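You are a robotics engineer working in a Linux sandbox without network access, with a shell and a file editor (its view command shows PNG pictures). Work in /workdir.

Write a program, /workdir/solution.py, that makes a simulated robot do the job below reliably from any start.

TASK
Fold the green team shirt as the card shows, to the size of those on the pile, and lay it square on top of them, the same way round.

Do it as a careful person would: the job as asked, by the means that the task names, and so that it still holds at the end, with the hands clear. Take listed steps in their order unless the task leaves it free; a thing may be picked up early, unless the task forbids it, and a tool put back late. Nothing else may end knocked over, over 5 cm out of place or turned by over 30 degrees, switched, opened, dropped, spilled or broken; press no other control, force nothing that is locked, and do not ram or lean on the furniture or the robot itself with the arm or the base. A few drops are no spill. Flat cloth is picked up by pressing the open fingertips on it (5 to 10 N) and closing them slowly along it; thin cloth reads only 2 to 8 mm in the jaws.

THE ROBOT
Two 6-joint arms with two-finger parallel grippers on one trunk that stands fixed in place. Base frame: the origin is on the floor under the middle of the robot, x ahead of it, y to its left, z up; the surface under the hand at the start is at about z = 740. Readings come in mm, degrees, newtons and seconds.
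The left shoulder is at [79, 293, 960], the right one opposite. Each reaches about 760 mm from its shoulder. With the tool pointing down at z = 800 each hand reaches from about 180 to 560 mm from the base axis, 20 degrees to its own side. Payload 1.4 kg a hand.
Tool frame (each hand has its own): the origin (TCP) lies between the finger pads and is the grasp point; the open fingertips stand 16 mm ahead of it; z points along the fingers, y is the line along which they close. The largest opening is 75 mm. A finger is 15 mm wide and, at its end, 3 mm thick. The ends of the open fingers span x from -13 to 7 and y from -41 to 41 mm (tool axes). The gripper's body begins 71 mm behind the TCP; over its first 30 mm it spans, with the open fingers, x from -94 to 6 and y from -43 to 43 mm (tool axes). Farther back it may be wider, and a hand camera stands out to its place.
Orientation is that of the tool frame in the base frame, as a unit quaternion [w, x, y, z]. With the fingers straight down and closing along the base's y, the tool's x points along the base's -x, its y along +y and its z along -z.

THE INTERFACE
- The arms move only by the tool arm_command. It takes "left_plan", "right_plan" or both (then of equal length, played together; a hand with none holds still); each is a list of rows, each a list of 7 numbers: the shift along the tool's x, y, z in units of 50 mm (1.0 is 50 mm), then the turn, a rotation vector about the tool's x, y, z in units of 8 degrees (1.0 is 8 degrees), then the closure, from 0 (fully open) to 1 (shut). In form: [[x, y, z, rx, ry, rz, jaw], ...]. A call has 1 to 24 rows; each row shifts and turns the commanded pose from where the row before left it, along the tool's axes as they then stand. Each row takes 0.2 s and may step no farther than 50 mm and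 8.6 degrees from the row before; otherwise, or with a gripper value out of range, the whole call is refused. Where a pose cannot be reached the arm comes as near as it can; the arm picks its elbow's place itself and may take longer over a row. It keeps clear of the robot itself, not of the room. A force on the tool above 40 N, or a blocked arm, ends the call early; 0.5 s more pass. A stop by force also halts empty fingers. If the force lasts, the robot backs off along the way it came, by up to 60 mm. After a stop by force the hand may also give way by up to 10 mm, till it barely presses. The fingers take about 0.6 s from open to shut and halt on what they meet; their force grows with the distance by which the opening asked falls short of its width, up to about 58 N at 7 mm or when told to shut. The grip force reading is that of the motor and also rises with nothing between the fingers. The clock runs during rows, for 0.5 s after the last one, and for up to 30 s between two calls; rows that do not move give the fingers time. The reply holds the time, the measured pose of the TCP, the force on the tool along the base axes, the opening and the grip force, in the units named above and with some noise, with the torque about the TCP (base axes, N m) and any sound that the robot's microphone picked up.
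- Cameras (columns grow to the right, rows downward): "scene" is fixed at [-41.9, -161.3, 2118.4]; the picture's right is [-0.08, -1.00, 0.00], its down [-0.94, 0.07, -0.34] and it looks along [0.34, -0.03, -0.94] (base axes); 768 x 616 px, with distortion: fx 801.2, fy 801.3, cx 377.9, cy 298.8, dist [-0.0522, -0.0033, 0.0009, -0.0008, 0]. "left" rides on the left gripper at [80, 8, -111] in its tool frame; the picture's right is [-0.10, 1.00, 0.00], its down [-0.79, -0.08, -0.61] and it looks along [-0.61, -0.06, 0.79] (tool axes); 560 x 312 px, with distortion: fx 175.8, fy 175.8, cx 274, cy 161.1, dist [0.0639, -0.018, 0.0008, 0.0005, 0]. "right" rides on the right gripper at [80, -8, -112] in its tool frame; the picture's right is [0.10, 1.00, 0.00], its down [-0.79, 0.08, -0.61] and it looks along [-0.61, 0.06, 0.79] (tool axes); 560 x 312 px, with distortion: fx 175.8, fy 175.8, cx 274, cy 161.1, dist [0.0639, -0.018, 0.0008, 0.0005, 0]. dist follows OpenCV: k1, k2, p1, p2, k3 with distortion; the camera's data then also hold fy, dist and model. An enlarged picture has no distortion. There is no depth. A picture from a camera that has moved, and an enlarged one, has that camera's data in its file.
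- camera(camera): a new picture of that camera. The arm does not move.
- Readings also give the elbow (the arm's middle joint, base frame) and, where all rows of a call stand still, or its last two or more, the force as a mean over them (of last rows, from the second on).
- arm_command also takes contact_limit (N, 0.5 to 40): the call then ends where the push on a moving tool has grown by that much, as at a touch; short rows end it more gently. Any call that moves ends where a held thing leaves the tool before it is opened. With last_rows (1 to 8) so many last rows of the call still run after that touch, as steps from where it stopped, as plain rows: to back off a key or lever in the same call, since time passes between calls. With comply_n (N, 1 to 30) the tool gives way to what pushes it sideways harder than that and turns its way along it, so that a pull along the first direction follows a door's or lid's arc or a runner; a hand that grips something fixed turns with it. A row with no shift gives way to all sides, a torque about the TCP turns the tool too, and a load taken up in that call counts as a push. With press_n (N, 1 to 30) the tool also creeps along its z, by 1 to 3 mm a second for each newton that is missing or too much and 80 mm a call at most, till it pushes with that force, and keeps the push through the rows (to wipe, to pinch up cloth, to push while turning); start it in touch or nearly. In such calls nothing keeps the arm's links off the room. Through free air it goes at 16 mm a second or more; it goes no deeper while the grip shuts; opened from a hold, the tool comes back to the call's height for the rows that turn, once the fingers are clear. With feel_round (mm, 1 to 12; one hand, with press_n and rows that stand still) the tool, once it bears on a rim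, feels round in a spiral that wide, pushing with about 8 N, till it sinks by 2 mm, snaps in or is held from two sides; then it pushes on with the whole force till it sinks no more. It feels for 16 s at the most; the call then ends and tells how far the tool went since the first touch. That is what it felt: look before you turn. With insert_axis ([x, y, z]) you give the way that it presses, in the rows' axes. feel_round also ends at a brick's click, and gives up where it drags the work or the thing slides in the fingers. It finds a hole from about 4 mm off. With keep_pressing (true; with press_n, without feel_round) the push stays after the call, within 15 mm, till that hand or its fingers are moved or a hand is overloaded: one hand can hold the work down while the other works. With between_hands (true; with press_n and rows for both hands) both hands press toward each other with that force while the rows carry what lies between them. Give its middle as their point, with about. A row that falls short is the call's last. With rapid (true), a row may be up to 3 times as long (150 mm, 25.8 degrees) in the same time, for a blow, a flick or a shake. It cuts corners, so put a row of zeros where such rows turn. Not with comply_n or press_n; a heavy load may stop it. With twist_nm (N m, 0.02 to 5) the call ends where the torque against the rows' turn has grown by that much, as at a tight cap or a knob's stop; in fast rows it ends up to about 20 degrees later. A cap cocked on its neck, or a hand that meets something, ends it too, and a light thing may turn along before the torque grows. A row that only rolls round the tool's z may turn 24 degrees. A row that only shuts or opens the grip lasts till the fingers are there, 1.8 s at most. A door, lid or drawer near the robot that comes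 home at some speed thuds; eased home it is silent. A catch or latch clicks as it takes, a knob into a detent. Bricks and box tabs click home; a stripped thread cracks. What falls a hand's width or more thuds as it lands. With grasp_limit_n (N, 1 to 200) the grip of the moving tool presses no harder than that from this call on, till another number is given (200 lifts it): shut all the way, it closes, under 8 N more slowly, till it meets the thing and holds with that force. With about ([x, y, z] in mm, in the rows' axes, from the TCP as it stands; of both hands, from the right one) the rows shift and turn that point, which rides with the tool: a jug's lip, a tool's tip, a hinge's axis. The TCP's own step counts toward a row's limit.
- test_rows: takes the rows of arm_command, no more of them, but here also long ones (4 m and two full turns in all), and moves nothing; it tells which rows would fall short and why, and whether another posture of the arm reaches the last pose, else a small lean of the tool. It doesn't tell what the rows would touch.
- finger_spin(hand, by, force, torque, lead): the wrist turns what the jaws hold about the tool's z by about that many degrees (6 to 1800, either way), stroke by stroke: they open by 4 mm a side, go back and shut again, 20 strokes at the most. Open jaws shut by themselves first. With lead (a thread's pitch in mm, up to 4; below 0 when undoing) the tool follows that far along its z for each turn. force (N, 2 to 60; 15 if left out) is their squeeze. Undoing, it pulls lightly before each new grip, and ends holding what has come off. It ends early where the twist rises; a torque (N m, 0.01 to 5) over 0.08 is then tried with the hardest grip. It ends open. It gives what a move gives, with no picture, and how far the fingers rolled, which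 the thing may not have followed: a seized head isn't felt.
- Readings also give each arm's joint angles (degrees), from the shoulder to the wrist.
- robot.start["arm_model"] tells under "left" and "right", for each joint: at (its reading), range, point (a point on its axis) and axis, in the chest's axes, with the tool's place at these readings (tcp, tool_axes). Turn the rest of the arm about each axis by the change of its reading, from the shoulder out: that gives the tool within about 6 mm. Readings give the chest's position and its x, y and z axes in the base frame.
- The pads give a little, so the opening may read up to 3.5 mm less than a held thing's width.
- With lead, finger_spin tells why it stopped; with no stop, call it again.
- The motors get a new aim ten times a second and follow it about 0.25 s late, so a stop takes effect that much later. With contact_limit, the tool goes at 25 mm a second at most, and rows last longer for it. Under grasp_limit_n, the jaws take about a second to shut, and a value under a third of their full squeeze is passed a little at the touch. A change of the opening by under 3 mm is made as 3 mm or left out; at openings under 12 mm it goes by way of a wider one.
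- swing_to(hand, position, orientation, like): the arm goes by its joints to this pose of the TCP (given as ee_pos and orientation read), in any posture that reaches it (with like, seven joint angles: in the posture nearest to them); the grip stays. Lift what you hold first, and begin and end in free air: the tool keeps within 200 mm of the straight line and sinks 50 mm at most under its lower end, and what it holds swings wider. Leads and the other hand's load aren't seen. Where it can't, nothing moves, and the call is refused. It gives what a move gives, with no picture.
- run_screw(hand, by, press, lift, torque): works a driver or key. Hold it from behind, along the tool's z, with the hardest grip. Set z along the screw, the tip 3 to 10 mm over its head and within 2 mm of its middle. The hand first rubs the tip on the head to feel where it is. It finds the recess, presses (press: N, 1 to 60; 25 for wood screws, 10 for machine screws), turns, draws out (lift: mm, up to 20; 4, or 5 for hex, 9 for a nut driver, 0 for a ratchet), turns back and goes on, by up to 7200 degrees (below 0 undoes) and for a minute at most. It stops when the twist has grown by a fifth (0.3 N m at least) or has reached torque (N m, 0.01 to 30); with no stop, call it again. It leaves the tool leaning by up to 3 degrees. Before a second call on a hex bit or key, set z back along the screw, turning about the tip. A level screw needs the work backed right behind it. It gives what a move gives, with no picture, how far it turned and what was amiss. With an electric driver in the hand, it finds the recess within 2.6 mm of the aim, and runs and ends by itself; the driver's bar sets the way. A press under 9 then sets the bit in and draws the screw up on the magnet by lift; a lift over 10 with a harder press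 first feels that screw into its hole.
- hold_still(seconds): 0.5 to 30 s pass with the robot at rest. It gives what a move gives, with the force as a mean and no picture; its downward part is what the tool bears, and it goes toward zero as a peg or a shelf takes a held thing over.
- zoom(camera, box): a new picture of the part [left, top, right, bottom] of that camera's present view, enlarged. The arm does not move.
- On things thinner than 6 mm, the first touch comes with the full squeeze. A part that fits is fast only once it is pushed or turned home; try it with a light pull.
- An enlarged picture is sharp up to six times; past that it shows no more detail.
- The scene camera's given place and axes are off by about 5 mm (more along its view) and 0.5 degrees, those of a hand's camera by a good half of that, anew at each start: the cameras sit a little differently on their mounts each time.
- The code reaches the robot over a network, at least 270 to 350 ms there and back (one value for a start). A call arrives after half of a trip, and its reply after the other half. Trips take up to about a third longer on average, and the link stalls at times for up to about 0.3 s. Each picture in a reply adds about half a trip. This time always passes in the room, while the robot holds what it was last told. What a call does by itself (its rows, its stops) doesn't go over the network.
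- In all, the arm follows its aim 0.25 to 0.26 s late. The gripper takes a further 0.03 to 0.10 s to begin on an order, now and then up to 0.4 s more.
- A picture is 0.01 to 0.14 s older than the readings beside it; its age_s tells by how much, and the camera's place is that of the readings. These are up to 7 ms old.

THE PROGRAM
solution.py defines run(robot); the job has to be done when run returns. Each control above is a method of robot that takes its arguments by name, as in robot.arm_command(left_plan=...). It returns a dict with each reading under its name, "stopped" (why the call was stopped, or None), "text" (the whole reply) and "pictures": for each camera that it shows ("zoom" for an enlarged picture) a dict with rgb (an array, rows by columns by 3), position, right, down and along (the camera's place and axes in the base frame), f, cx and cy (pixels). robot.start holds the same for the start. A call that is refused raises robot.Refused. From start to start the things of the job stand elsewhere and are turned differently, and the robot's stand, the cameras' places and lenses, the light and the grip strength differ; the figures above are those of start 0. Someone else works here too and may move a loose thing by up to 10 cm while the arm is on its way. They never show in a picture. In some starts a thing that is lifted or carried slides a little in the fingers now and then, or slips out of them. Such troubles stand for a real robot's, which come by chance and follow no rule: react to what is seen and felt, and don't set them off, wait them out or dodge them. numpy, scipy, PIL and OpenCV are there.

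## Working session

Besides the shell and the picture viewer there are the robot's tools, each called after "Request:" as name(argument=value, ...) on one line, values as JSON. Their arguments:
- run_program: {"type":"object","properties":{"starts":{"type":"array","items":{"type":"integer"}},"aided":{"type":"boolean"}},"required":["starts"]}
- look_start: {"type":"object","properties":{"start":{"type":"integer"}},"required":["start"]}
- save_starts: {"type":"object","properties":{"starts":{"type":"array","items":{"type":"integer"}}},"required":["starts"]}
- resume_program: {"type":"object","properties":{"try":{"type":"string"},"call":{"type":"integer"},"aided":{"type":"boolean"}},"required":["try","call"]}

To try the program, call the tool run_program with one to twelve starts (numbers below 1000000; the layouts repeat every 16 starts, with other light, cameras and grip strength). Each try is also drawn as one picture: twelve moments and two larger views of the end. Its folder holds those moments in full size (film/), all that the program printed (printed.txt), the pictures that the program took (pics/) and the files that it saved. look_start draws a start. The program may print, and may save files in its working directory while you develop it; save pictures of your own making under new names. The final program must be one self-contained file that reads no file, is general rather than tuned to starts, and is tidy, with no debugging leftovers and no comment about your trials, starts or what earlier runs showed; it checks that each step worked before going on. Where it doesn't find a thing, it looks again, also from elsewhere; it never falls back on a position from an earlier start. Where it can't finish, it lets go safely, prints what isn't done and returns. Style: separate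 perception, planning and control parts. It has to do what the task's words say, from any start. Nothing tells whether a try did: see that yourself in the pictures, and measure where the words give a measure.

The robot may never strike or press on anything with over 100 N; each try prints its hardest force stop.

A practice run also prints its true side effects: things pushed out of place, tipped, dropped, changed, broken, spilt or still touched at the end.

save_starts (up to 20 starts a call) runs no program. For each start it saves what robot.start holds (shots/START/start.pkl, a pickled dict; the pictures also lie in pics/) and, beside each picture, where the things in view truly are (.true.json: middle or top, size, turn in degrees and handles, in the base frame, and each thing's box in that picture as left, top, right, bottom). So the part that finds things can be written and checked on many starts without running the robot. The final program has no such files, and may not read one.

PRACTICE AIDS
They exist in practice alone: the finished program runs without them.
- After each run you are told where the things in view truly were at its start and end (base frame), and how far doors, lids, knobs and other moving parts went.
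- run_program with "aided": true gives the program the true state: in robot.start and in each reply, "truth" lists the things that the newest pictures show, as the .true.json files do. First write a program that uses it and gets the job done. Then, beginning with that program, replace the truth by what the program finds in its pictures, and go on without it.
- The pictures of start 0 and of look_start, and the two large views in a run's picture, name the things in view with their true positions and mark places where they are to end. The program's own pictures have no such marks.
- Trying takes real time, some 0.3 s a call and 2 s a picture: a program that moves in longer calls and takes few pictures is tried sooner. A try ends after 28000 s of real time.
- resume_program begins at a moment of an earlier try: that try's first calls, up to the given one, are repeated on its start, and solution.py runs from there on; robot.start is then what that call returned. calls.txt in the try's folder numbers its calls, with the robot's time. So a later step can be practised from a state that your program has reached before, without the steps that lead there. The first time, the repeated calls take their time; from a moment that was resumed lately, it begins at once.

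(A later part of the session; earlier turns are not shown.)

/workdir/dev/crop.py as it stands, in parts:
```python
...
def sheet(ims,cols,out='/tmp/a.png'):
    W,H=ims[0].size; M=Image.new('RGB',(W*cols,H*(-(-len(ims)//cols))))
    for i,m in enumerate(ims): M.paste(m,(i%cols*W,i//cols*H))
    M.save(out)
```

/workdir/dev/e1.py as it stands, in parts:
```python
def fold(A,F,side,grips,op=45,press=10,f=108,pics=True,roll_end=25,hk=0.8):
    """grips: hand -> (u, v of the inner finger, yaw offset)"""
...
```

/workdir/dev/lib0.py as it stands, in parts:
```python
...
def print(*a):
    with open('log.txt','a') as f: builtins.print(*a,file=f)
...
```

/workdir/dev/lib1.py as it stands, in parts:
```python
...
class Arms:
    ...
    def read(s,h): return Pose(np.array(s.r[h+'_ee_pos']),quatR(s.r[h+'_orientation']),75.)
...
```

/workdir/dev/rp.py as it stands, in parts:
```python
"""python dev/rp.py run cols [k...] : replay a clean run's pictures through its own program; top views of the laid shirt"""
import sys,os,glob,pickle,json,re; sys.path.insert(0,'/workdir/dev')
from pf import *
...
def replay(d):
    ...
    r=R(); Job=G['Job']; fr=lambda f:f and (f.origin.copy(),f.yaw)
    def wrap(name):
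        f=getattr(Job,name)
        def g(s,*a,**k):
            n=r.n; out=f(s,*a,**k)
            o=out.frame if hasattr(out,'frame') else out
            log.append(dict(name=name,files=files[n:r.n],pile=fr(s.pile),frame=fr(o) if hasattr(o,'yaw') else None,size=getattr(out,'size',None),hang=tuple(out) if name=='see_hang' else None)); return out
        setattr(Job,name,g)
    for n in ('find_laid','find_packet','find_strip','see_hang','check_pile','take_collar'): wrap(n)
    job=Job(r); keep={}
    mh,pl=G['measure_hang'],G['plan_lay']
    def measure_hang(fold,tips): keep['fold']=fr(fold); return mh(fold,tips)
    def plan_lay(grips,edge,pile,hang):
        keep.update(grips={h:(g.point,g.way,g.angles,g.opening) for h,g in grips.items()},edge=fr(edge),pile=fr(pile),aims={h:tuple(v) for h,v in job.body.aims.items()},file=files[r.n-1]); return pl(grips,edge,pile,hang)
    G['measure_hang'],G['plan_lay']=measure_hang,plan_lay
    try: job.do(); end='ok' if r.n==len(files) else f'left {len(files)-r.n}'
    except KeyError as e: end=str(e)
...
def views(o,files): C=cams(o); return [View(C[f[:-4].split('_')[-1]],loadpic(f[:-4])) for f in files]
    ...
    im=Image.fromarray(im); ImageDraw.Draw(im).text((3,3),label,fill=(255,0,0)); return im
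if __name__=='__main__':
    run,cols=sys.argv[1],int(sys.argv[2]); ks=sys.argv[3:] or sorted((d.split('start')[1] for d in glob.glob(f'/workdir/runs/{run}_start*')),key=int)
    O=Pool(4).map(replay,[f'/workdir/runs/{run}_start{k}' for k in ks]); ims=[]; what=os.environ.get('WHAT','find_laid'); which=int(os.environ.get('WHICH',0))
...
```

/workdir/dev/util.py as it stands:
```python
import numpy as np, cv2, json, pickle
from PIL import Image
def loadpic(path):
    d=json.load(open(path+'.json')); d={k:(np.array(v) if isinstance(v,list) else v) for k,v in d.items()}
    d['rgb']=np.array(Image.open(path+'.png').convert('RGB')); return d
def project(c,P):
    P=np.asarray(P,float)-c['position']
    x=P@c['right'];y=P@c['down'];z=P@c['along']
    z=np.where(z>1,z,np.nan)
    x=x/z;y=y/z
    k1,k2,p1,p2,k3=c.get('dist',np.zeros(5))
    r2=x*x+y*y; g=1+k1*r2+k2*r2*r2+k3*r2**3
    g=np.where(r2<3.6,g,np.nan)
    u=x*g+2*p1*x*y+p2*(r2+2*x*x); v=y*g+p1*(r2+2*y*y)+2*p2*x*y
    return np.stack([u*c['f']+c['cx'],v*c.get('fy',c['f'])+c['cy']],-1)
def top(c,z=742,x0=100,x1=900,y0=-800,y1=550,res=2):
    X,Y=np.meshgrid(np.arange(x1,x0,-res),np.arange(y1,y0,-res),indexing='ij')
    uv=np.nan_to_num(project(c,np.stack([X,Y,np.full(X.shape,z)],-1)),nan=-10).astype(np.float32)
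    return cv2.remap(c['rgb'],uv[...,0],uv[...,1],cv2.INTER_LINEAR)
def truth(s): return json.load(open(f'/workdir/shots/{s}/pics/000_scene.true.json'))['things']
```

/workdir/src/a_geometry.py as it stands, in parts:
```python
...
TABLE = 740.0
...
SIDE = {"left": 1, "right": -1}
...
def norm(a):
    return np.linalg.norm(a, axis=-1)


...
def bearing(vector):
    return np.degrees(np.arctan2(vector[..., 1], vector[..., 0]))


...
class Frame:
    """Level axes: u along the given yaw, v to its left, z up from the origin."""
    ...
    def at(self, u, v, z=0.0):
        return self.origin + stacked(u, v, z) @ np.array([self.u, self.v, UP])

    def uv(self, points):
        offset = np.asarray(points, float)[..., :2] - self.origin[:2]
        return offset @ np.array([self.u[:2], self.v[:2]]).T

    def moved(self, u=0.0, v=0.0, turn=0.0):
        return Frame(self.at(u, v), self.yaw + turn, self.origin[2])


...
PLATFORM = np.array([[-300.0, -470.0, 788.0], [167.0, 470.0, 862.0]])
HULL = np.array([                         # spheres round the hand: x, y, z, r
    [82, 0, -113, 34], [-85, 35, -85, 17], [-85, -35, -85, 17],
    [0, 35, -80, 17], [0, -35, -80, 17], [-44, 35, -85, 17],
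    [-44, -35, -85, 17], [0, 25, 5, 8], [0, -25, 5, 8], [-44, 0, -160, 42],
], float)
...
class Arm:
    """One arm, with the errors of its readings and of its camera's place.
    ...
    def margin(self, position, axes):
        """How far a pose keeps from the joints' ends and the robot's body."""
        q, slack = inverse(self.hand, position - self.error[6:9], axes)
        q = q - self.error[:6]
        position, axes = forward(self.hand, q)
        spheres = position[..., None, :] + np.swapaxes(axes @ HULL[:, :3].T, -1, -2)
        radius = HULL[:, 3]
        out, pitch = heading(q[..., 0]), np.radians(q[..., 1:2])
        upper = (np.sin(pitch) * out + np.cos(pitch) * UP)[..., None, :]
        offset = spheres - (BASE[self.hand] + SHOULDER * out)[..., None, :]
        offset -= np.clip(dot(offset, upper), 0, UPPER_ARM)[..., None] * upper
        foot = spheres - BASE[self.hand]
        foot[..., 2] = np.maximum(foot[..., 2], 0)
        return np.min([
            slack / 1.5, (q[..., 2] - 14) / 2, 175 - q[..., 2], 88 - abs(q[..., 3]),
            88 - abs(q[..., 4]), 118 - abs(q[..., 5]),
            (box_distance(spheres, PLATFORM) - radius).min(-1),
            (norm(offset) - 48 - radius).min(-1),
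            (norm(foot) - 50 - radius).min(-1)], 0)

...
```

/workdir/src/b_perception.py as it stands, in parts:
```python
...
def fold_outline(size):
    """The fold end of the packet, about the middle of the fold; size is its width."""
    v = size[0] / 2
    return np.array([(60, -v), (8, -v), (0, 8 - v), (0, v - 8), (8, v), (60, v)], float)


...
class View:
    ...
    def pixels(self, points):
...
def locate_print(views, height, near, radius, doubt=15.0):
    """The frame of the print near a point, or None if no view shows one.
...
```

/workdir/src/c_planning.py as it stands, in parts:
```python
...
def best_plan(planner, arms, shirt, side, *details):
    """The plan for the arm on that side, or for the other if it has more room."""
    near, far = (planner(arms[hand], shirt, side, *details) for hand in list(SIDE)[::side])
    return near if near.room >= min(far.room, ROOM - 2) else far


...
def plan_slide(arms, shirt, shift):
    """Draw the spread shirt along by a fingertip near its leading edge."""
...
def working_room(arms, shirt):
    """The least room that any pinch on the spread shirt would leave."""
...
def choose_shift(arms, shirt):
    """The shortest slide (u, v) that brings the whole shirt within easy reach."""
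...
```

```bash
cd /workdir; python - <<'E'
def sub(f,a,b):
    s=open(f).read(); assert s.count(a)==1,a; open(f,'w').write(s.replace(a,b))
A='src/a_geometry.py'
sub(A,'''"""How far a pose keeps from the joints' ends and the robot's body."""
        q, slack''','''"""How far a pose keeps from the joints' ends, the robot's body and the table."""
        camera_height = (position + axes @ HULL[0, :3])[..., 2] - HULL[0, 3] - TABLE
        q, slack''')
sub(A,"88 - abs(q[..., 4]), 118 - abs(q[..., 5]),","88 - abs(q[..., 4]), 118 - abs(q[..., 5]), camera_height - 5,")
sub(A,"# spheres round the hand: x, y, z, r","# spheres (x, y, z, r) round the camera and the hand")
E
cat > /tmp/t.py <<'E'
import sys; sys.path.insert(0,'/workdir/dev')
exec(open('/workdir/dev/replay.py').read())
from util import truth
def tf(t):
    o=np.array(t['own_corners'])[:,:2]; o=(o[0]+o[1])/2; return Frame(o,bearing(np.array(t['neck'][:2])-o))
arms={h:Arm(h) for h in SIDE}
def ang(R): e=Rotation.from_matrix(R*[-1,1,-1]).as_euler('ZXY',degrees=True); return int(round(-e[2]))
for k in range(16):
    s=tf(truth(k)[0]); sh=choose_shift(arms,s); m=s.moved(*sh); P=[best_plan(plan_sleeve,arms,m,x) for x in (1,-1)]
    print(k,m.origin[:2].round(),round(m.yaw),sh.round(),round(working_room(arms,m)),[(p.grip.arm.hand,round(p.room),ang(p.grip.axes),ang(p.carry[-1].axes)) for p in P],norm(sh)>=10 and (lambda p:(p.arm.hand,round(p.room),ang(p.path[0].axes)))(plan_slide(arms,s,sh)))
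E
python /tmp/t.py
cat > /tmp/u.py <<'E'
import sys; sys.path.insert(0,'/workdir/dev')
exec(open('/workdir/dev/rp.py').read().split("if __name__")[0])
ims=[]
for run in ('029','038'):
  for d in sorted(glob.glob(f'/workdir/runs/{run}_start*')):
    o=replay(d); l=[l for l in o['log'] if l['name']=='see_hang'][0]; V=views(o,l['files']); fold=Frame(*o['keep']['fold']); edge=Frame(*o['keep']['edge'])
    m=locate_print(V,TABLE+25,fold.at(60,0),120,10); L=[l for l in o['log'] if l['name']=='find_laid'][0]; P=Frame(*L['pile'])
    print(d[-3:],'hang',np.round(l['hang']),'fold',edge.uv(fold.origin).round(),round(wrap(fold.yaw-edge.yaw)),'print',m and (edge.uv(m.origin).round(),round(m.origin[2]-TABLE)),'laid',P.uv(L['frame'][0]).round())
    if d[-3:] in ('437','431','438','434'):
        for v in V:
            im=(255*(np.clip(v.rgb,0,255)/255)**.7).astype(np.uint8).copy(); px=v.pixels(fold.at(*fold_outline([215]).T,13)); cv2.polylines(im,[px.astype(np.int32)],False,(255,0,0),1); im=Image.fromarray(im[:220,100:460]); ImageDraw.Draw(im).text((3,3),d[-3:],fill=(255,0,0)); ims.append(im)
sheet(ims,4)
E
python /tmp/u.py
```

```text
0 [240.  64.] 0 [0. 0.] 8 [('left', 8, 8, 32), ('right', 11, 16, 48)] False
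1 [258. 136.] -1 [0. 0.] 8 [('left', 8, 16, 27), ('left', 8, 40, 11)] False
2 [261. -13.] -5 [66.  6.] 4 [('left', 8, 24, 48), ('right', 9, 8, 40)] ('right', -18, 41)
3 [238.  56.] 3 [0. 0.] 6 [('left', 10, 8, 32), ('right', 10, 16, 48)] False
4 [272.  10.] 12 [ 47. -10.] 6 [('left', 8, 8, 40), ('right', 8, 32, 48)] ('left', -19, 41)
5 [259. 125.] 4 [63. -5.] 8 [('left', 8, 8, 32), ('left', 8, 40, 11)] ('left', -4, 37)
6 [261.  58.] -6 [37.  4.] 8 [('left', 10, 24, 40), ('right', 8, 8, 48)] ('left', -19, 41)
7 [271. 200.] -11 [69. -0.] 8 [('left', 8, 24, 24), ('left', 8, 40, 16)] ('left', -5, 37)
8 [256.  56.] 3 [-24.   1.] 7 [('left', 8, 8, 40), ('right', 8, 24, 48)] ('left', 8, 5)
9 [285. 206.] -11 [0. 0.] 8 [('left', 9, 32, 24), ('left', 12, 40, 24)] False
10 [272.  -3.] 15 [ 4. -1.] 3 [('left', 9, 8, 40), ('right', 9, 40, 48)] False
11 [251. -60.] 0 [51.  6.] 7 [('left', 9, 16, 48), ('right', 9, 16, 35)] ('right', -17, 41)
12 [252.  15.] 1 [-21.   0.] 5 [('left', 10, 16, 40), ('right', 8, 16, 48)] ('left', 8, 5)
13 [274.  26.] 6 [43. -4.] 8 [('left', 9, 8, 43), ('right', 8, 32, 48)] ('left', -19, 41)
14 [274. 127.] 9 [0. 0.] 2 [('left', 8, 8, 32), ('left', 2, 40, 11)] False
15 [251.  22.] 1 [50. -0.] 3 [('left', 8, 16, 40), ('right', 8, 16, 48)] ('left', -18, 41)
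400 hang [ 6.  3. -2.] fold [11. -3.] 3 print (array([81.,  6.]), 31) laid [12.  9.]
401 hang [-13.  -4.   5.] fold [33. -1.] -5 print (array([89.,  1.]), 25) laid [-11.   5.]
402 hang [ -1. -11.   7.] fold [19. 14.] -12 print (array([80., 21.]), 25) laid [4. 5.]
403 hang [-5. -2.  4.] fold [24. -1.] -3 print None laid [2. 8.]
404 hang [-1. -5.  0.] fold [20. 11.] -6 print (array([87., 14.]), 25) laid [13.  2.]
405 hang [ 1. -3.  1.] fold [17.  6.] -4 print None laid [6. 7.]
406 hang [-2. -9.  3.] fold [21. 14.] -9 print (array([81.,  8.]), 25) laid [-4. -2.]
407 hang [ 4.  3. -2.] fold [13. -4.] 3 print (array([78.,  0.]), 27) laid [ 5. -7.]
408 hang [ 2. -2.  1.] fold [16.  3.] -2 print (array([82.,  9.]), 25) laid [7. 2.]
409 hang [-14.  -1.   2.] fold [36. -3.] -1 print None laid [-2. -5.]
410 hang [2. 1. 1.] fold [16. -5.] 1 print (array([88.,  5.]), 26) laid [42. 15.]
411 hang [-2.  3. -2.] fold [20. -3.] 3 print None laid [-10.  -7.]
428 hang [-3. -6.  0.] fold [22. 11.] -6 print (array([90.,  7.]), 28) laid [1. 3.]
429 hang [-6. -2. -1.] fold [26.  7.] -2 print (array([98., -4.]), 25) laid [ 1. -5.]
430 hang [ 0. -0. -2.] fold [18.  3.] 0 print (array([81.,  4.]), 23) laid [-1. -5.]
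431 hang [-18.  -1.  -1.] fold [40.  3.] -1 print None laid [-16.  -4.]
432 hang [ 1. -2.  3.] fold [17. -0.] -2 print None laid [10.  3.]
433 hang [ 1. -3.  3.] fold [17. -0.] -3 print (array([89., 10.]), 22) laid [3. 9.]
434 hang [-25.  -8.   3.] fold [49.  8.] -9 print None laid [-5.  8.]
435 hang [-4. -1.  4.] fold [23. -6.] -1 print (array([97.,  3.]), 22) laid [1. 8.]
436 hang [ 1.  1. -2.] fold [17.  1.] 1 print (array([89.,  9.]), 25) laid [4. 5.]
437 hang [-5.  7. -8.] fold [23. -2.] 8 print None laid [-22.  -8.]
438 hang [ 0. -1. -4.] fold [18.  9.] -1 print (array([93.,  4.]), 25) laid [11. -5.]
442 hang [ 7. -5.  0.] fold [10. 11.] -5 print (array([88., 11.]), 25) laid [8. 2.]
```

View /tmp/a.png

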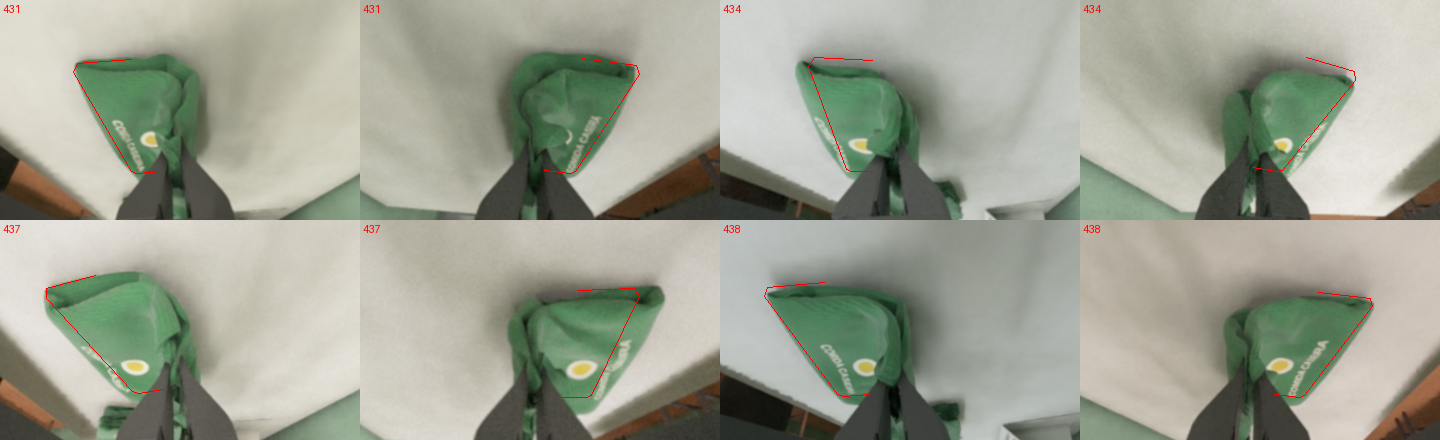

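```bash
cd /workdir; ls; cmp solution.py old/solution038.py && echo same; wc -l src/*; cat src/[a-e]_*.py | diff - solution.py; ls runs | tail -30
```

```text
dev
old
pics
runs
shots
solution.py
src
start0
same
  205 src/a_geometry.py
  397 src/b_perception.py
  500 src/c_planning.py
  198 src/d_control.py
  352 src/e_job.py
 1652 total
93c93
< HULL = np.array([                         # spheres (x, y, z, r) round the camera and the hand
---
> HULL = np.array([                         # spheres round the hand: x, y, z, r
180,181c180
<         """How far a pose keeps from the joints' ends, the robot's body and the table."""
<         camera_height = (position + axes @ HULL[0, :3])[..., 2] - HULL[0, 3] - TABLE
---
>         """How far a pose keeps from the joints' ends and the robot's body."""
195c194
<             88 - abs(q[..., 4]), 118 - abs(q[..., 5]), camera_height - 5,
---
>             88 - abs(q[..., 4]), 118 - abs(q[..., 5]),
031_start410
032_start410
033_start410
034_start412
034_start413
034_start414
034_start415
034_start417
034_start418
034_start419
034_start420
034_start422
034_start425
034_start426
034_start427
035_start418
036_start426
037_start414
038_start428
038_start429
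038_start430
038_start431
038_start432
038_start433
038_start434
038_start435
038_start436
038_start437
038_start438
038_start442
```

```bash
cd /workdir; cat src/a_geometry.py src/b_perception.py
```

```text
"""Fold the green team shirt as the card shows and lay it on the pile.

The hands first look at the spread shirt from several sides; its outline tells
where it lies and how far each arm's readings are off. Then the sides and the
sleeves go in, and the hem goes up to the collar. The packet is turned round on
the table, taken by its collar end, laid face up on the pile and smoothed. A
pile that both hands cannot reach is slid nearer for that, and back afterwards.

Units are mm, degrees and newtons. A garment's own axes are u (towards the
collar) and v (to the left of that).
"""
import re
from collections import namedtuple
from contextlib import contextmanager, suppress
from itertools import product

import cv2
import numpy as np
from scipy.spatial.transform import Rotation

# ---------------------------------------------------------------- geometry

TABLE = 740.0
UP = np.array([0.0, 0.0, 1.0])
SIDE = {"left": 1, "right": -1}
OTHER = {"left": "right", "right": "left"}


class GiveUp(Exception):
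    """The job cannot go on; the message says why."""


def dot(a, b):
    return (a * b).sum(-1)


def norm(a):
    return np.linalg.norm(a, axis=-1)


def wrap(angle):
    return (angle + 180) % 360 - 180


def heading(yaw):
    a = np.radians(yaw)
    return np.stack([np.cos(a), np.sin(a), 0 * a], -1)


def bearing(vector):
    return np.degrees(np.arctan2(vector[..., 1], vector[..., 0]))


def stacked(*columns):
    return np.stack(np.broadcast_arrays(*columns), -1).astype(float)


def turned(degrees):
    return Rotation.from_rotvec(np.radians(degrees)).as_matrix()


def turn_between(a, b):
    return np.degrees(Rotation.from_matrix(a.T @ b).as_rotvec())


class Frame:
    """Level axes: u along the given yaw, v to its left, z up from the origin."""

    def __init__(self, origin, yaw, height=TABLE):
        self.origin = np.array([origin[0], origin[1], height], float)
        self.yaw = float(wrap(yaw))
        self.u, self.v = heading(self.yaw), heading(self.yaw + 90)

    def at(self, u, v, z=0.0):
        return self.origin + stacked(u, v, z) @ np.array([self.u, self.v, UP])

    def uv(self, points):
        offset = np.asarray(points, float)[..., :2] - self.origin[:2]
        return offset @ np.array([self.u[:2], self.v[:2]]).T

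    def moved(self, u=0.0, v=0.0, turn=0.0):
        return Frame(self.at(u, v), self.yaw + turn, self.origin[2])


# -------------------------------------------------------------- kinematics

BASE = {hand: np.array([60.0, 300.0 * s, 960.0]) for hand, s in SIDE.items()}
SHOULDER, UPPER_ARM, FOREARM, WRIST = 20.0, 264.0, 252.2, 74.0
ELBOW_BEND = 0.2402
TOOL = np.array([44.0, 0.0, 166.6])       # the TCP from the wrist, tool axes
STIFFNESS = np.array([80.0, 80.0, 80.0, 10.0, 10.0, 10.0]) * 1000   # N mm/rad
PLATFORM = np.array([[-300.0, -470.0, 788.0], [167.0, 470.0, 862.0]])
HULL = np.array([                         # spheres (x, y, z, r) round the camera and the hand
    [82, 0, -113, 34], [-85, 35, -85, 17], [-85, -35, -85, 17],
    [0, 35, -80, 17], [0, -35, -80, 17], [-44, 35, -85, 17],
    [-44, -35, -85, 17], [0, 25, 5, 8], [0, -25, 5, 8], [-44, 0, -160, 42],
], float)


def orient(angles):
    """Tool axes for (yaw, lean, roll); at zero the fingers point down.

    The fingers close across the yaw. Lean swings them forward along it, and
    roll swings them to its left.
    """
    angles = np.asarray(angles, float)
    euler = (angles[..., [0, 2, 1]] * [1, 1, -1]).reshape(-1, 3)
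    axes = Rotation.from_euler("ZXY", euler, degrees=True).as_matrix()
    return (axes * [-1, 1, -1]).reshape(angles.shape[:-1] + (3, 3))


def inverse(hand, position, axes):
    """Joint angles for a tool pose, and the room left before full stretch."""
    x, z = axes[..., 0], axes[..., 2]
    wrist = position - axes @ TOOL - BASE[hand]
    swing = bearing(wrist)
    out, across = heading(swing), heading(swing + 90)
    pitch = np.arctan2(dot(z, out), z[..., 2]) % (2 * np.pi)
    link = np.sin(pitch)[..., None] * out + np.cos(pitch)[..., None] * UP
    reach = wrist - WRIST * link - SHOULDER * out
    a, b = UPPER_ARM, FOREARM
    d = np.clip(norm(reach), 30, a + b - 0.1)
    shoulder = (np.arctan2(dot(reach, out), reach[..., 2])
                - np.arccos((a * a + d * d - b * b) / (2 * a * d)))
    elbow = np.pi + ELBOW_BEND - np.arccos((a * a + b * b - d * d) / (2 * a * b))
    unrolled = np.cross(across, link)
    sway = np.arcsin(np.clip(dot(z, across), -1, 1))
    spin = np.arctan2(dot(x, np.cross(z, unrolled)), dot(x, unrolled))
    rest = np.degrees([shoulder, elbow, pitch - shoulder - elbow, sway, spin])
    return np.stack([swing, *rest], -1), a + b - norm(reach)


def forward(hand, joints):
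    """The tool's position and axes at these joint angles."""
    out, across = heading(joints[..., 0]), heading(joints[..., 0] + 90)
    q = np.moveaxis(np.radians(joints), -1, 0)[..., None]

    def along(pitch):
        return np.sin(pitch) * out + np.cos(pitch) * UP

    link = along(q[1] + q[2] + q[3])
    wrist = (BASE[hand] + SHOULDER * out + UPPER_ARM * along(q[1])
             + FOREARM * along(q[1] + q[2] - ELBOW_BEND) + WRIST * link)
    z = np.cos(q[4]) * link + np.sin(q[4]) * across
    unrolled = along(q[1] + q[2] + q[3] + np.pi / 2)
    x = np.cos(q[5]) * unrolled + np.sin(q[5]) * np.cross(z, unrolled)
    axes = np.stack([x, np.cross(z, x), z], -1)
    return wrist + axes @ TOOL, axes


def box_distance(points, box):
    d = np.maximum(box[0] - points, points - box[1])
    return norm(np.maximum(d, 0)) + np.minimum(d.max(-1), 0)


class Arm:
    """One arm, with the errors of its readings and of its camera's place.

    error holds six joint offsets, a shift of the base and one of the camera.
    """

    spread = np.array([1, 1.5, 1.5, 3, 3, 3, 8, 8, 6, 2.5, 2.5, 2.5], float)

    def __init__(self, hand):
        self.hand = hand
        self.error = np.zeros(12)

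    def pose(self, joints, error=None):
        """Where the tool truly is when the motors read these angles."""
        error = self.error if error is None else error
        position, axes = forward(self.hand, joints + error[:6])
        return position + error[6:9], axes

    def joints(self, position, axes):
        """The motor angles that truly bring the tool to this pose."""
        joints, _ = inverse(self.hand, position - self.error[6:9], axes)
        return joints - self.error[:6]

    def margin(self, position, axes):
        """How far a pose keeps from the joints' ends, the robot's body and the table."""
        camera_height = (position + axes @ HULL[0, :3])[..., 2] - HULL[0, 3] - TABLE
        q, slack = inverse(self.hand, position - self.error[6:9], axes)
        q = q - self.error[:6]
        position, axes = forward(self.hand, q)
        spheres = position[..., None, :] + np.swapaxes(axes @ HULL[:, :3].T, -1, -2)
        radius = HULL[:, 3]
        out, pitch = heading(q[..., 0]), np.radians(q[..., 1:2])
        upper = (np.sin(pitch) * out + np.cos(pitch) * UP)[..., None, :]
        offset = spheres - (BASE[self.hand] + SHOULDER * out)[..., None, :]
        offset -= np.clip(dot(offset, upper), 0, UPPER_ARM)[..., None] * upper
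        foot = spheres - BASE[self.hand]
        foot[..., 2] = np.maximum(foot[..., 2], 0)
        return np.min([
            slack / 1.5, (q[..., 2] - 14) / 2, 175 - q[..., 2], 88 - abs(q[..., 3]),
            88 - abs(q[..., 4]), 118 - abs(q[..., 5]), camera_height - 5,
            (box_distance(spheres, PLATFORM) - radius).min(-1),
            (norm(offset) - 48 - radius).min(-1),
            (norm(foot) - 50 - radius).min(-1)], 0)

    def pressing(self, joints, point, force):
        """The aim at which the soft joints press a tool point down that hard."""
        position, axes = forward(self.hand, joints + np.eye(7, 6) * 0.1)
        height = (position + axes @ point)[:, 2]
        lever = (height[:6] - height[6]) / np.radians(0.1)
        return joints - np.degrees(force * lever / STIFFNESS)


# -------------------------------------------------------------- perception

HALF_SHIRT = [(0, 182), (294, 181), (281, 217), (378, 280), (418, 220),
              (452, 158), (486, 73), (498, 57), (486, 31), (481, 0)]
FOLDED = np.array([244.0, 215.0, 21.0])       # length, width, thickness
CORNERS = np.array([[1, 1], [1, -1], [-1, -1], [-1, 1]])
CUFF = np.array([359.0, 231.0])               # where a sleeve is pinched
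RIM = TABLE + 4                               # the height of the spread shirt's rim
DISC_AREA = 520.0
MAP_CELL = 8.0
MAP_X, MAP_Y = np.meshgrid(np.arange(0, 1000, MAP_CELL),
                           np.arange(-900, 900, MAP_CELL), indexing="ij")


def mirrored(half):
    """A closed outline from its left half, given from hem to collar."""
    return np.array(list(half) + [(u, -v) for u, v in half[::-1] if v] + half[:1], float)


def spread_outline(_size=()):
    return mirrored(HALF_SHIRT)


def flank_outline(side, _size=()):
    """One side of the spread shirt, from the middle of the hem past the collar."""
    return np.r_[[(0, 0)], spread_outline()[:13]][::side] * [1, side]


def sleeve_outline(side, swing):
    """One sleeve and the collar; swing is the sleeve's shift (u, v) and its turn."""
    outline = spread_outline()[2:13]
    outline[:3] = Frame(CUFF + swing[:2], swing[2]).at(*(outline[:3] - CUFF).T)[:, :2]
    outline[3] += 0.35 * np.asarray(swing[:2])
    return outline[::side] * [1, side]


def strip_outline(size):
    """The shirt with its sides in; size is its width at hem, waist and shoulders."""
    hem, waist, shoulder = np.divide(size, 2)
    top = np.interp(shoulder, [73, 158], [486, 452])
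    return mirrored([(0, hem), (240, waist), (top, shoulder)] + HALF_SHIRT[6:])


def collar_outline(size):
    """The top end of that strip, which stays on the table as the hem rises."""
    outline = strip_outline(size)[1:-2]
    outline[[0, -1]] += 0.6 * (outline[[1, -2]] - outline[[0, -1]])
    return outline


def packet_outline(size):
    """The folded shirt about its middle; size is its length and width."""
    u, v = np.divide(size, 2)
    return mirrored([(-u, v - 10), (10 - u, v), (u - 15, v), (u, v - 15)])


def fold_outline(size):
    """The fold end of the packet, about the middle of the fold; size is its width."""
    v = size[0] / 2
    return np.array([(60, -v), (8, -v), (0, 8 - v), (0, v - 8), (8, v), (60, v)], float)


def sample(image, pixels):
    x, y = np.nan_to_num(pixels, nan=-9).astype(np.float32).reshape(-1, 2).T
    return cv2.remap(image, x[None], y[None], cv2.INTER_LINEAR).reshape(pixels.shape[:-1])


class SceneCamera:
    """The fixed camera; error is a shift and a turn of its given place."""

    spread = np.array([6, 6, 8, 0.5, 0.5, 0.5], float)

    def __init__(self):
        self.error = np.zeros(6)

    def stance(self, position, axes):
        return position, axes

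    def place(self, stance, error):
        return stance[0] + error[:3], turned(error[3:]) @ stance[1]


class HandCamera:
    """A camera on a gripper; it shares the errors of its arm."""

    spread = Arm.spread

    def __init__(self, arm, tool, picture):
        self.arm, self.error = arm, arm.error
        self.offset = tool[1].T @ (np.asarray(picture["position"]) - tool[0])
        self.axes = tool[1].T @ picture_axes(picture)

    def stance(self, position, axes):
        tool = axes @ self.axes.T
        return inverse(self.arm.hand, position - tool @ self.offset, tool)[0]

    def place(self, stance, error):
        position, axes = self.arm.pose(stance, error)
        return position + axes @ (self.offset + error[9:]), axes @ self.axes


def picture_axes(picture):
    return np.column_stack([picture[k] for k in ("right", "down", "along")])


class View:
    """One picture: which pixels are cloth or table, and where the two meet."""

    def __init__(self, camera, picture):
        self.camera = camera
        self.stance = camera.stance(np.asarray(picture["position"], float),
                                    picture_axes(picture))
        self.lens = np.array([[picture["f"], 0, picture["cx"]],
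                              [0, picture.get("fy", picture["f"]), picture["cy"]],
                              [0, 0, 1]], float)
        self.dist = np.array(picture.get("dist", np.zeros(5)), float)
        self.rgb = cv2.GaussianBlur(picture["rgb"].astype(np.float32), (0, 0), 0.7)
        red, green, blue = cv2.split(self.rgb)
        self.greenness = (green - (red + blue) / 2) / (red + green + blue + 10)
        self.pale = np.minimum(np.minimum(red, green), blue)
        self.cloth = (self.greenness > 0.11) & (green > 1.15 * red)
        bright = max(0.6 * np.percentile(self.pale, 90), 70)
        self.table = (self.greenness < 0.045) & (self.pale > bright)
        self.rim, self.beyond_rim = self._find_rim()

    def _find_rim(self):
        """Rays to the cloth's rim against the table, and to a pixel outside."""
        mask = self.cloth.astype(np.uint8)
        contours = cv2.findContours(mask, cv2.RETR_LIST, cv2.CHAIN_APPROX_NONE)[0]
        contours = [c[::3, 0] for c in contours if len(c) > 60]
        if not contours:
            return np.zeros((0, 3)), np.zeros((0, 3))
        pixels = np.concatenate(contours).astype(np.float32)
        soft = cv2.GaussianBlur(mask.astype(np.float32), (0, 0), 1.5)
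        normal = -stacked(*[sample(cv2.Sobel(soft, -1, *d), pixels) for d in ((1, 0), (0, 1))])
        normal /= norm(normal)[:, None] + 1e-9
        inside, outside, farther = (sample(self.pale, pixels + k * normal) for k in (-3, 4, 12))
        bright = np.maximum(1.8 * inside + 15, 75)
        lit, shaded = outside > bright, (farther > bright) & (outside > inside)
        keep = (lit | shaded) & (sample(self.greenness, pixels + 4 * normal) < 0.05)
        profile = stacked(*[sample(self.pale, pixels + k * normal)
                            for k in np.arange(-2, 3.1, 0.5)])
        share = np.clip((profile - inside[:, None]) / (outside - inside + 1e-6)[:, None], 0, 1)
        pixels = (pixels + normal * np.where(lit, 3.25 - 0.5 * share.sum(1), 0.5)[:, None])[keep]
        return self.rays(pixels), self.rays(pixels + normal[keep])

    def rays(self, pixels):
        if len(pixels) == 0:
            return np.zeros((0, 3))
        flat = cv2.undistortPoints(np.asarray(pixels, float)[:, None], self.lens, self.dist)
        return stacked(*flat[:, 0].T, 1)

    def place(self, error=None):
        return self.camera.place(self.stance, self.camera.error if error is None else error)

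    def land(self, rays, height, error=None):
        """Where these rays meet a level plane."""
        origin, axes = self.place(error)
        way = rays @ axes.T
        return origin + way * ((height - origin[2]) / np.minimum(way[:, 2:], -1e-3))

    def pixels(self, points):
        origin, axes = self.place()
        local = (points - origin) @ axes
        flat = local[..., :2] / np.where(local[..., 2:] > 1, local[..., 2:], np.nan)
        r2 = dot(flat, flat)
        r2 = np.where(r2 < 3.6, r2, np.nan)
        flat = flat * (1 + self.dist[0] * r2 + self.dist[1] * r2 ** 2)[..., None]
        return flat * np.diag(self.lens)[:2] + self.lens[:2, 2]

    def hide(self, corners):
        """Leave out whatever shows within the solid that has these corners."""
        corners = np.asarray(corners, float)
        between = np.linspace(corners[:, None], corners[None], 9).reshape(-1, 3)
        pixels = self.pixels(between)
        pixels = pixels[np.isfinite(pixels).all(1)]
        if len(pixels) < 3:
            return
        mask = np.zeros(self.cloth.shape, np.uint8)
        cv2.fillConvexPoly(mask, cv2.convexHull(pixels.astype(np.int32)), 1)
        self.cloth, self.table = self.cloth & (mask == 0), self.table & (mask == 0)
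        if len(self.rim):
            origin, axes = self.place()
            keep = sample(mask, self.pixels(origin + 100 * self.rim @ axes.T)) == 0
            self.rim, self.beyond_rim = self.rim[keep], self.beyond_rim[keep]

    def from_above(self, image, points):
        x, y = cv2.split(np.nan_to_num(self.pixels(points), nan=-9).astype(np.float32))
        return cv2.remap(image, x, y, cv2.INTER_LINEAR)


def cloth_map(views, height):
    """A map of the table: 1 where cloth shows, -1 where the bare top does."""
    grid = stacked(MAP_X, MAP_Y, height)
    votes = [view.from_above(view.cloth.astype(np.float32) - view.table, grid) for view in views]
    return np.clip(np.sum(votes, 0), -1, 1)


def search(seen, outline, yaws, near, radius):
    """The place near a point at which an outline best matches the map.

    Returns its frame and a score, which is 1 for a full and perfect view.
    """
    half = int(norm(outline).max() / MAP_CELL) + 5
    allowed = np.hypot(MAP_X - near[0], MAP_Y - near[1]) <= radius
    best = (None, -np.inf)
    for yaw in yaws:
        corners = Frame((0, 0), yaw).at(*outline.T)[:, [1, 0]] / MAP_CELL + half
        inside = np.zeros((2 * half + 1,) * 2, np.uint8)
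        cv2.fillPoly(inside, [np.round(corners * 16).astype(np.int32)], 1, shift=4)
        band = cv2.dilate(inside, np.ones((7, 7), np.uint8)) - inside
        kernel = (inside / inside.sum() - band / band.sum()).astype(np.float32) / 2
        score = cv2.filter2D(seen, -1, kernel, borderType=cv2.BORDER_CONSTANT)
        cell = np.unravel_index(np.where(allowed, score, -9).argmax(), score.shape)
        if score[cell] > best[1]:
            best = Frame((MAP_X[cell], MAP_Y[cell]), yaw), float(score[cell])
    return best


def outline_sides(outline):
    """The start, the span and the outward normal of each side."""
    span = np.diff(outline, axis=0)
    return outline[:-1], span, stacked(-span[:, 1], span[:, 0]) / (norm(span)[:, None] + 1e-9)


def match_rim(view, frame, outline, height, gate, error=None):
    """Pair rim points with the outline's sides.

    Returns which points, their sides, their noise, and how far outside they
    seem because a thick edge, seen aslant, hides the table behind it.
    """
    points = frame.uv(view.land(view.rim, height, error))
    outward = frame.uv(view.land(view.beyond_rim, height, error)) - points
    start, span, normal = outline_sides(outline)
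    origin = view.place(error)[0]
    slant = (points - frame.uv(origin)) @ normal.T / (origin[2] - height)
    blur = (height - RIM) * np.maximum(slant, -0.3 * slant)
    bulge = (height - RIM) * (np.hypot(1, slant) - 1 + 0.5 * np.maximum(slant, 0))
    offset = points[:, None] - start - bulge[..., None] * normal
    share = np.clip(dot(offset, span) / (dot(span, span) + 1e-9), 0, 1)
    distance = norm(offset - share[..., None] * span)
    step = outward @ normal.T
    distance[step < 0.45 * norm(outward)[:, None]] = np.inf
    pairs = np.arange(len(points)), distance.argmin(1)
    pixel = step[pairs]
    index = np.flatnonzero((distance[pairs] < gate * np.clip(pixel, 1, 2.5)) & (pixel < 7))
    noise = norm(stacked(pixel, 1.5, blur[pairs]))
    return index, pairs[1][index], noise[index], bulge[pairs][index]


Fit = namedtuple("Fit", "frame size doubt")


def fit_outline(views, frame, shape, size=(), leeway=(), height=RIM,
                gates=(20, 14, 9, 6, 4, 4), calibrate=False):
    """Lay an outline, shape(size), on the rims that the views show.

    leeway says how far each size may differ from the given one. With
    calibrate, the cameras' errors are found too. The result also holds the
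    doubt that is left about the least certain corner.
    """
    cameras = list(dict.fromkeys(v.camera for v in views)) if calibrate else []
    own = 3 + len(size)
    ends = np.cumsum([own] + [len(c.error) for c in cameras])
    slot = {c: slice(a, b) for c, a, b in zip(cameras, ends, ends[1:])}
    x = np.concatenate([frame.origin[:2], [frame.yaw], size] + [c.error for c in cameras])
    expected = np.concatenate([x[:own], np.zeros(len(x) - own)])
    spread = np.concatenate([[40, 40, 12], leeway] + [c.spread for c in cameras])

    def error(view, x):
        return x[slot[view.camera]] if calibrate else None

    def misfit(points, sides, x):
        start, _, normal = outline_sides(shape(x[3:own]))
        return dot(Frame(x, x[2]).uv(points) - start[sides], normal[sides])

    for gate in gates:
        stiffness = np.diag(spread ** -2.0)
        pull = (expected - x) / spread ** 2
        outline = shape(x[3:own])
        for view in (v for v in views if len(v.rim)):
            index, sides, noise, bulge = match_rim(view, Frame(x, x[2]), outline, height, gate,
                                                   error(view, x))
            if len(index) < 8:
                continue
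            points = view.land(view.rim[index], height, error(view, x))
            now = misfit(points, sides, x)
            slope = np.zeros((len(index), len(x)))
            for k, nudged in enumerate(x + 0.01 * np.eye(len(x))):
                if k < own:
                    slope[:, k] = (misfit(points, sides, nudged) - now) / 0.01
                elif slot[view.camera].start <= k < slot[view.camera].stop:
                    moved = view.land(view.rim[index], height, error(view, nudged))
                    slope[:, k] = (misfit(moved, sides, x) - now) / 0.01
            now -= bulge
            weight = min(1, 30 / len(index)) / noise ** 2 / (1 + (now / noise / gate * 3) ** 2)
            stiffness += slope.T @ (slope * weight[:, None])
            pull -= slope.T @ (now * weight)
        x = x + np.linalg.solve(stiffness, pull)
    for camera in cameras:
        camera.error[:] = x[slot[camera]]
    corners = np.array([Frame(y, y[2]).at(*shape(y[3:own]).T).ravel()
                        for y in x + 0.01 * np.eye(own + 1, len(x), -1)])
    slope = (corners[1:] - corners[0]).T / 0.01
    doubt = np.sqrt(dot(slope @ np.linalg.inv(stiffness)[:own, :own], slope).max())
    return Fit(Frame(x, x[2]), x[3:own], doubt)


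def see_print(view, height):
    """The chest prints in a view, taken to lie level at about this height.

    Each is a frame at the print's disc, with u pointing away from its line of
    text, and the size of a pixel there.
    """
    red, green, blue = cv2.split(view.rgb)
    yellow = (blue < 0.55 * green) & (red > 0.92 * green) & (red > 70)
    _, _, stats, middles = cv2.connectedComponentsWithStats(yellow.astype(np.uint8))
    found = []
    for area, middle in zip(stats[1:, cv2.CC_STAT_AREA], middles[1:]):
        disc, right, below = view.land(view.rays(middle + np.eye(3, 2, -1)), height)
        pixel = np.sqrt(norm(np.cross(right - disc, below - disc)))
        if area < 12 or not 0.45 < area * pixel ** 2 / DISC_AREA < 1.8:
            continue
        ring = disc + np.array([[16], [26]])[..., None] * heading(np.arange(0, 360, 10))
        if view.from_above(view.greenness, ring)[1].mean() < 0.1:
            continue
        white, ground = np.median(view.from_above(view.pale, ring), 1)
        yaws = np.arange(0, 360, 2.0)
        reach, along = np.arange(-54, -17, 2.0), np.r_[-56:-19:2, 20:57:2]
        grid = (disc + reach[:, None, None, None] * heading(yaws)[:, None]
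                + along[:, None] * heading(yaws + 90)[:, None])
        ink = view.from_above(view.pale, grid.reshape(len(reach), -1, 3))
        ink = ink.reshape(len(reach), len(yaws), 2, -1).mean(-1) - ground
        line = (ink[7:12].mean(0) - np.maximum(ink[:3].mean(0), ink[-3:].mean(0))).min(-1)
        if white < ground + 30 or line.max() < 0.12 * (white - ground):
            continue
        ink = np.maximum(ink[:, line.argmax()] - 0.3 * line.max(), 1e-3)
        right_end, left_end = reach @ ink / ink.sum(0)
        yaw = yaws[line.argmax()] + np.degrees((right_end - left_end) / 76)
        found.append((Frame(disc, yaw, height), pixel))
    return found


def locate_print(views, height, near, radius, doubt=15.0):
    """The frame of the print near a point, or None if no view shows one.

    Its height is found from the views too; doubt is how far from the given
    height it may be.
    """
    stiffness, pull = np.diag([0, 0, doubt ** -2.0]), UP * height / doubt ** 2
    facing = np.zeros(3)
    for view in views:
        for frame, pixel in see_print(view, height):
            if norm(frame.uv(near)) < radius:
                way = frame.origin - view.place()[0]
                weight = 1 / (1 + pixel ** 2 + (dot(way, way) / 250 ** 2))
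                across = weight * (np.eye(3) - np.outer(way, way) / dot(way, way))
                stiffness, pull = stiffness + across, pull + across @ frame.origin
                facing += weight * frame.u
    if not facing.any():
        return None
    disc = np.linalg.solve(stiffness, pull)
    return Frame(disc, bearing(facing), disc[2])


def covered(views, frame, corner, size):
    """The share of a patch of the table that the views show under cloth."""
    patch = frame.at(*np.meshgrid(*np.linspace(corner, np.add(corner, size), 8).T), 3)
    cloth = sum(view.from_above(view.cloth.astype(np.float32), patch).sum() for view in views)
    table = sum(view.from_above(view.table.astype(np.float32), patch).sum() for view in views)
    return (cloth + 1) / (cloth + table + 2)


def stack_corners(frame, margin, height):
    """The corners of a box that holds a stack of folded shirts with this margin."""
    table = Frame(frame.origin, frame.yaw)
    return [table.at(u, v, z) for u, v in CORNERS * (FOLDED[:2] / 2 + margin) for z in (0, height)]


def juts_out(views, frame):
    """Whether the views show cloth well outside a stack whose top has this frame."""
    for view in views:
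        view.hide(stack_corners(frame, 35, frame.origin[2] - TABLE + 12))
    return sum((norm(frame.uv(view.land(view.rim, RIM))) < 260).sum() for view in views) > 15


def bare_area(view, frame, outline, slack=12):
    """The area in cm2 well within an outline in which a view shows bare table."""
    low, high = outline.min(0) - slack, outline.max(0) + slack
    u, v = np.mgrid[low[0]:high[0]:4, low[1]:high[1]:4]
    inside = np.zeros(u.shape, np.uint8)
    cv2.fillPoly(inside, [np.round((outline - low)[:, ::-1] * 4).astype(np.int32)], 1, shift=4)
    inside = cv2.erode(inside, np.ones((slack // 2 + 1,) * 2, np.uint8)) > 0
    table = view.from_above(view.table.astype(np.float32), frame.at(u, v, RIM - TABLE))
    return 0.16 * (inside & (table > 0.5)).sum()
```

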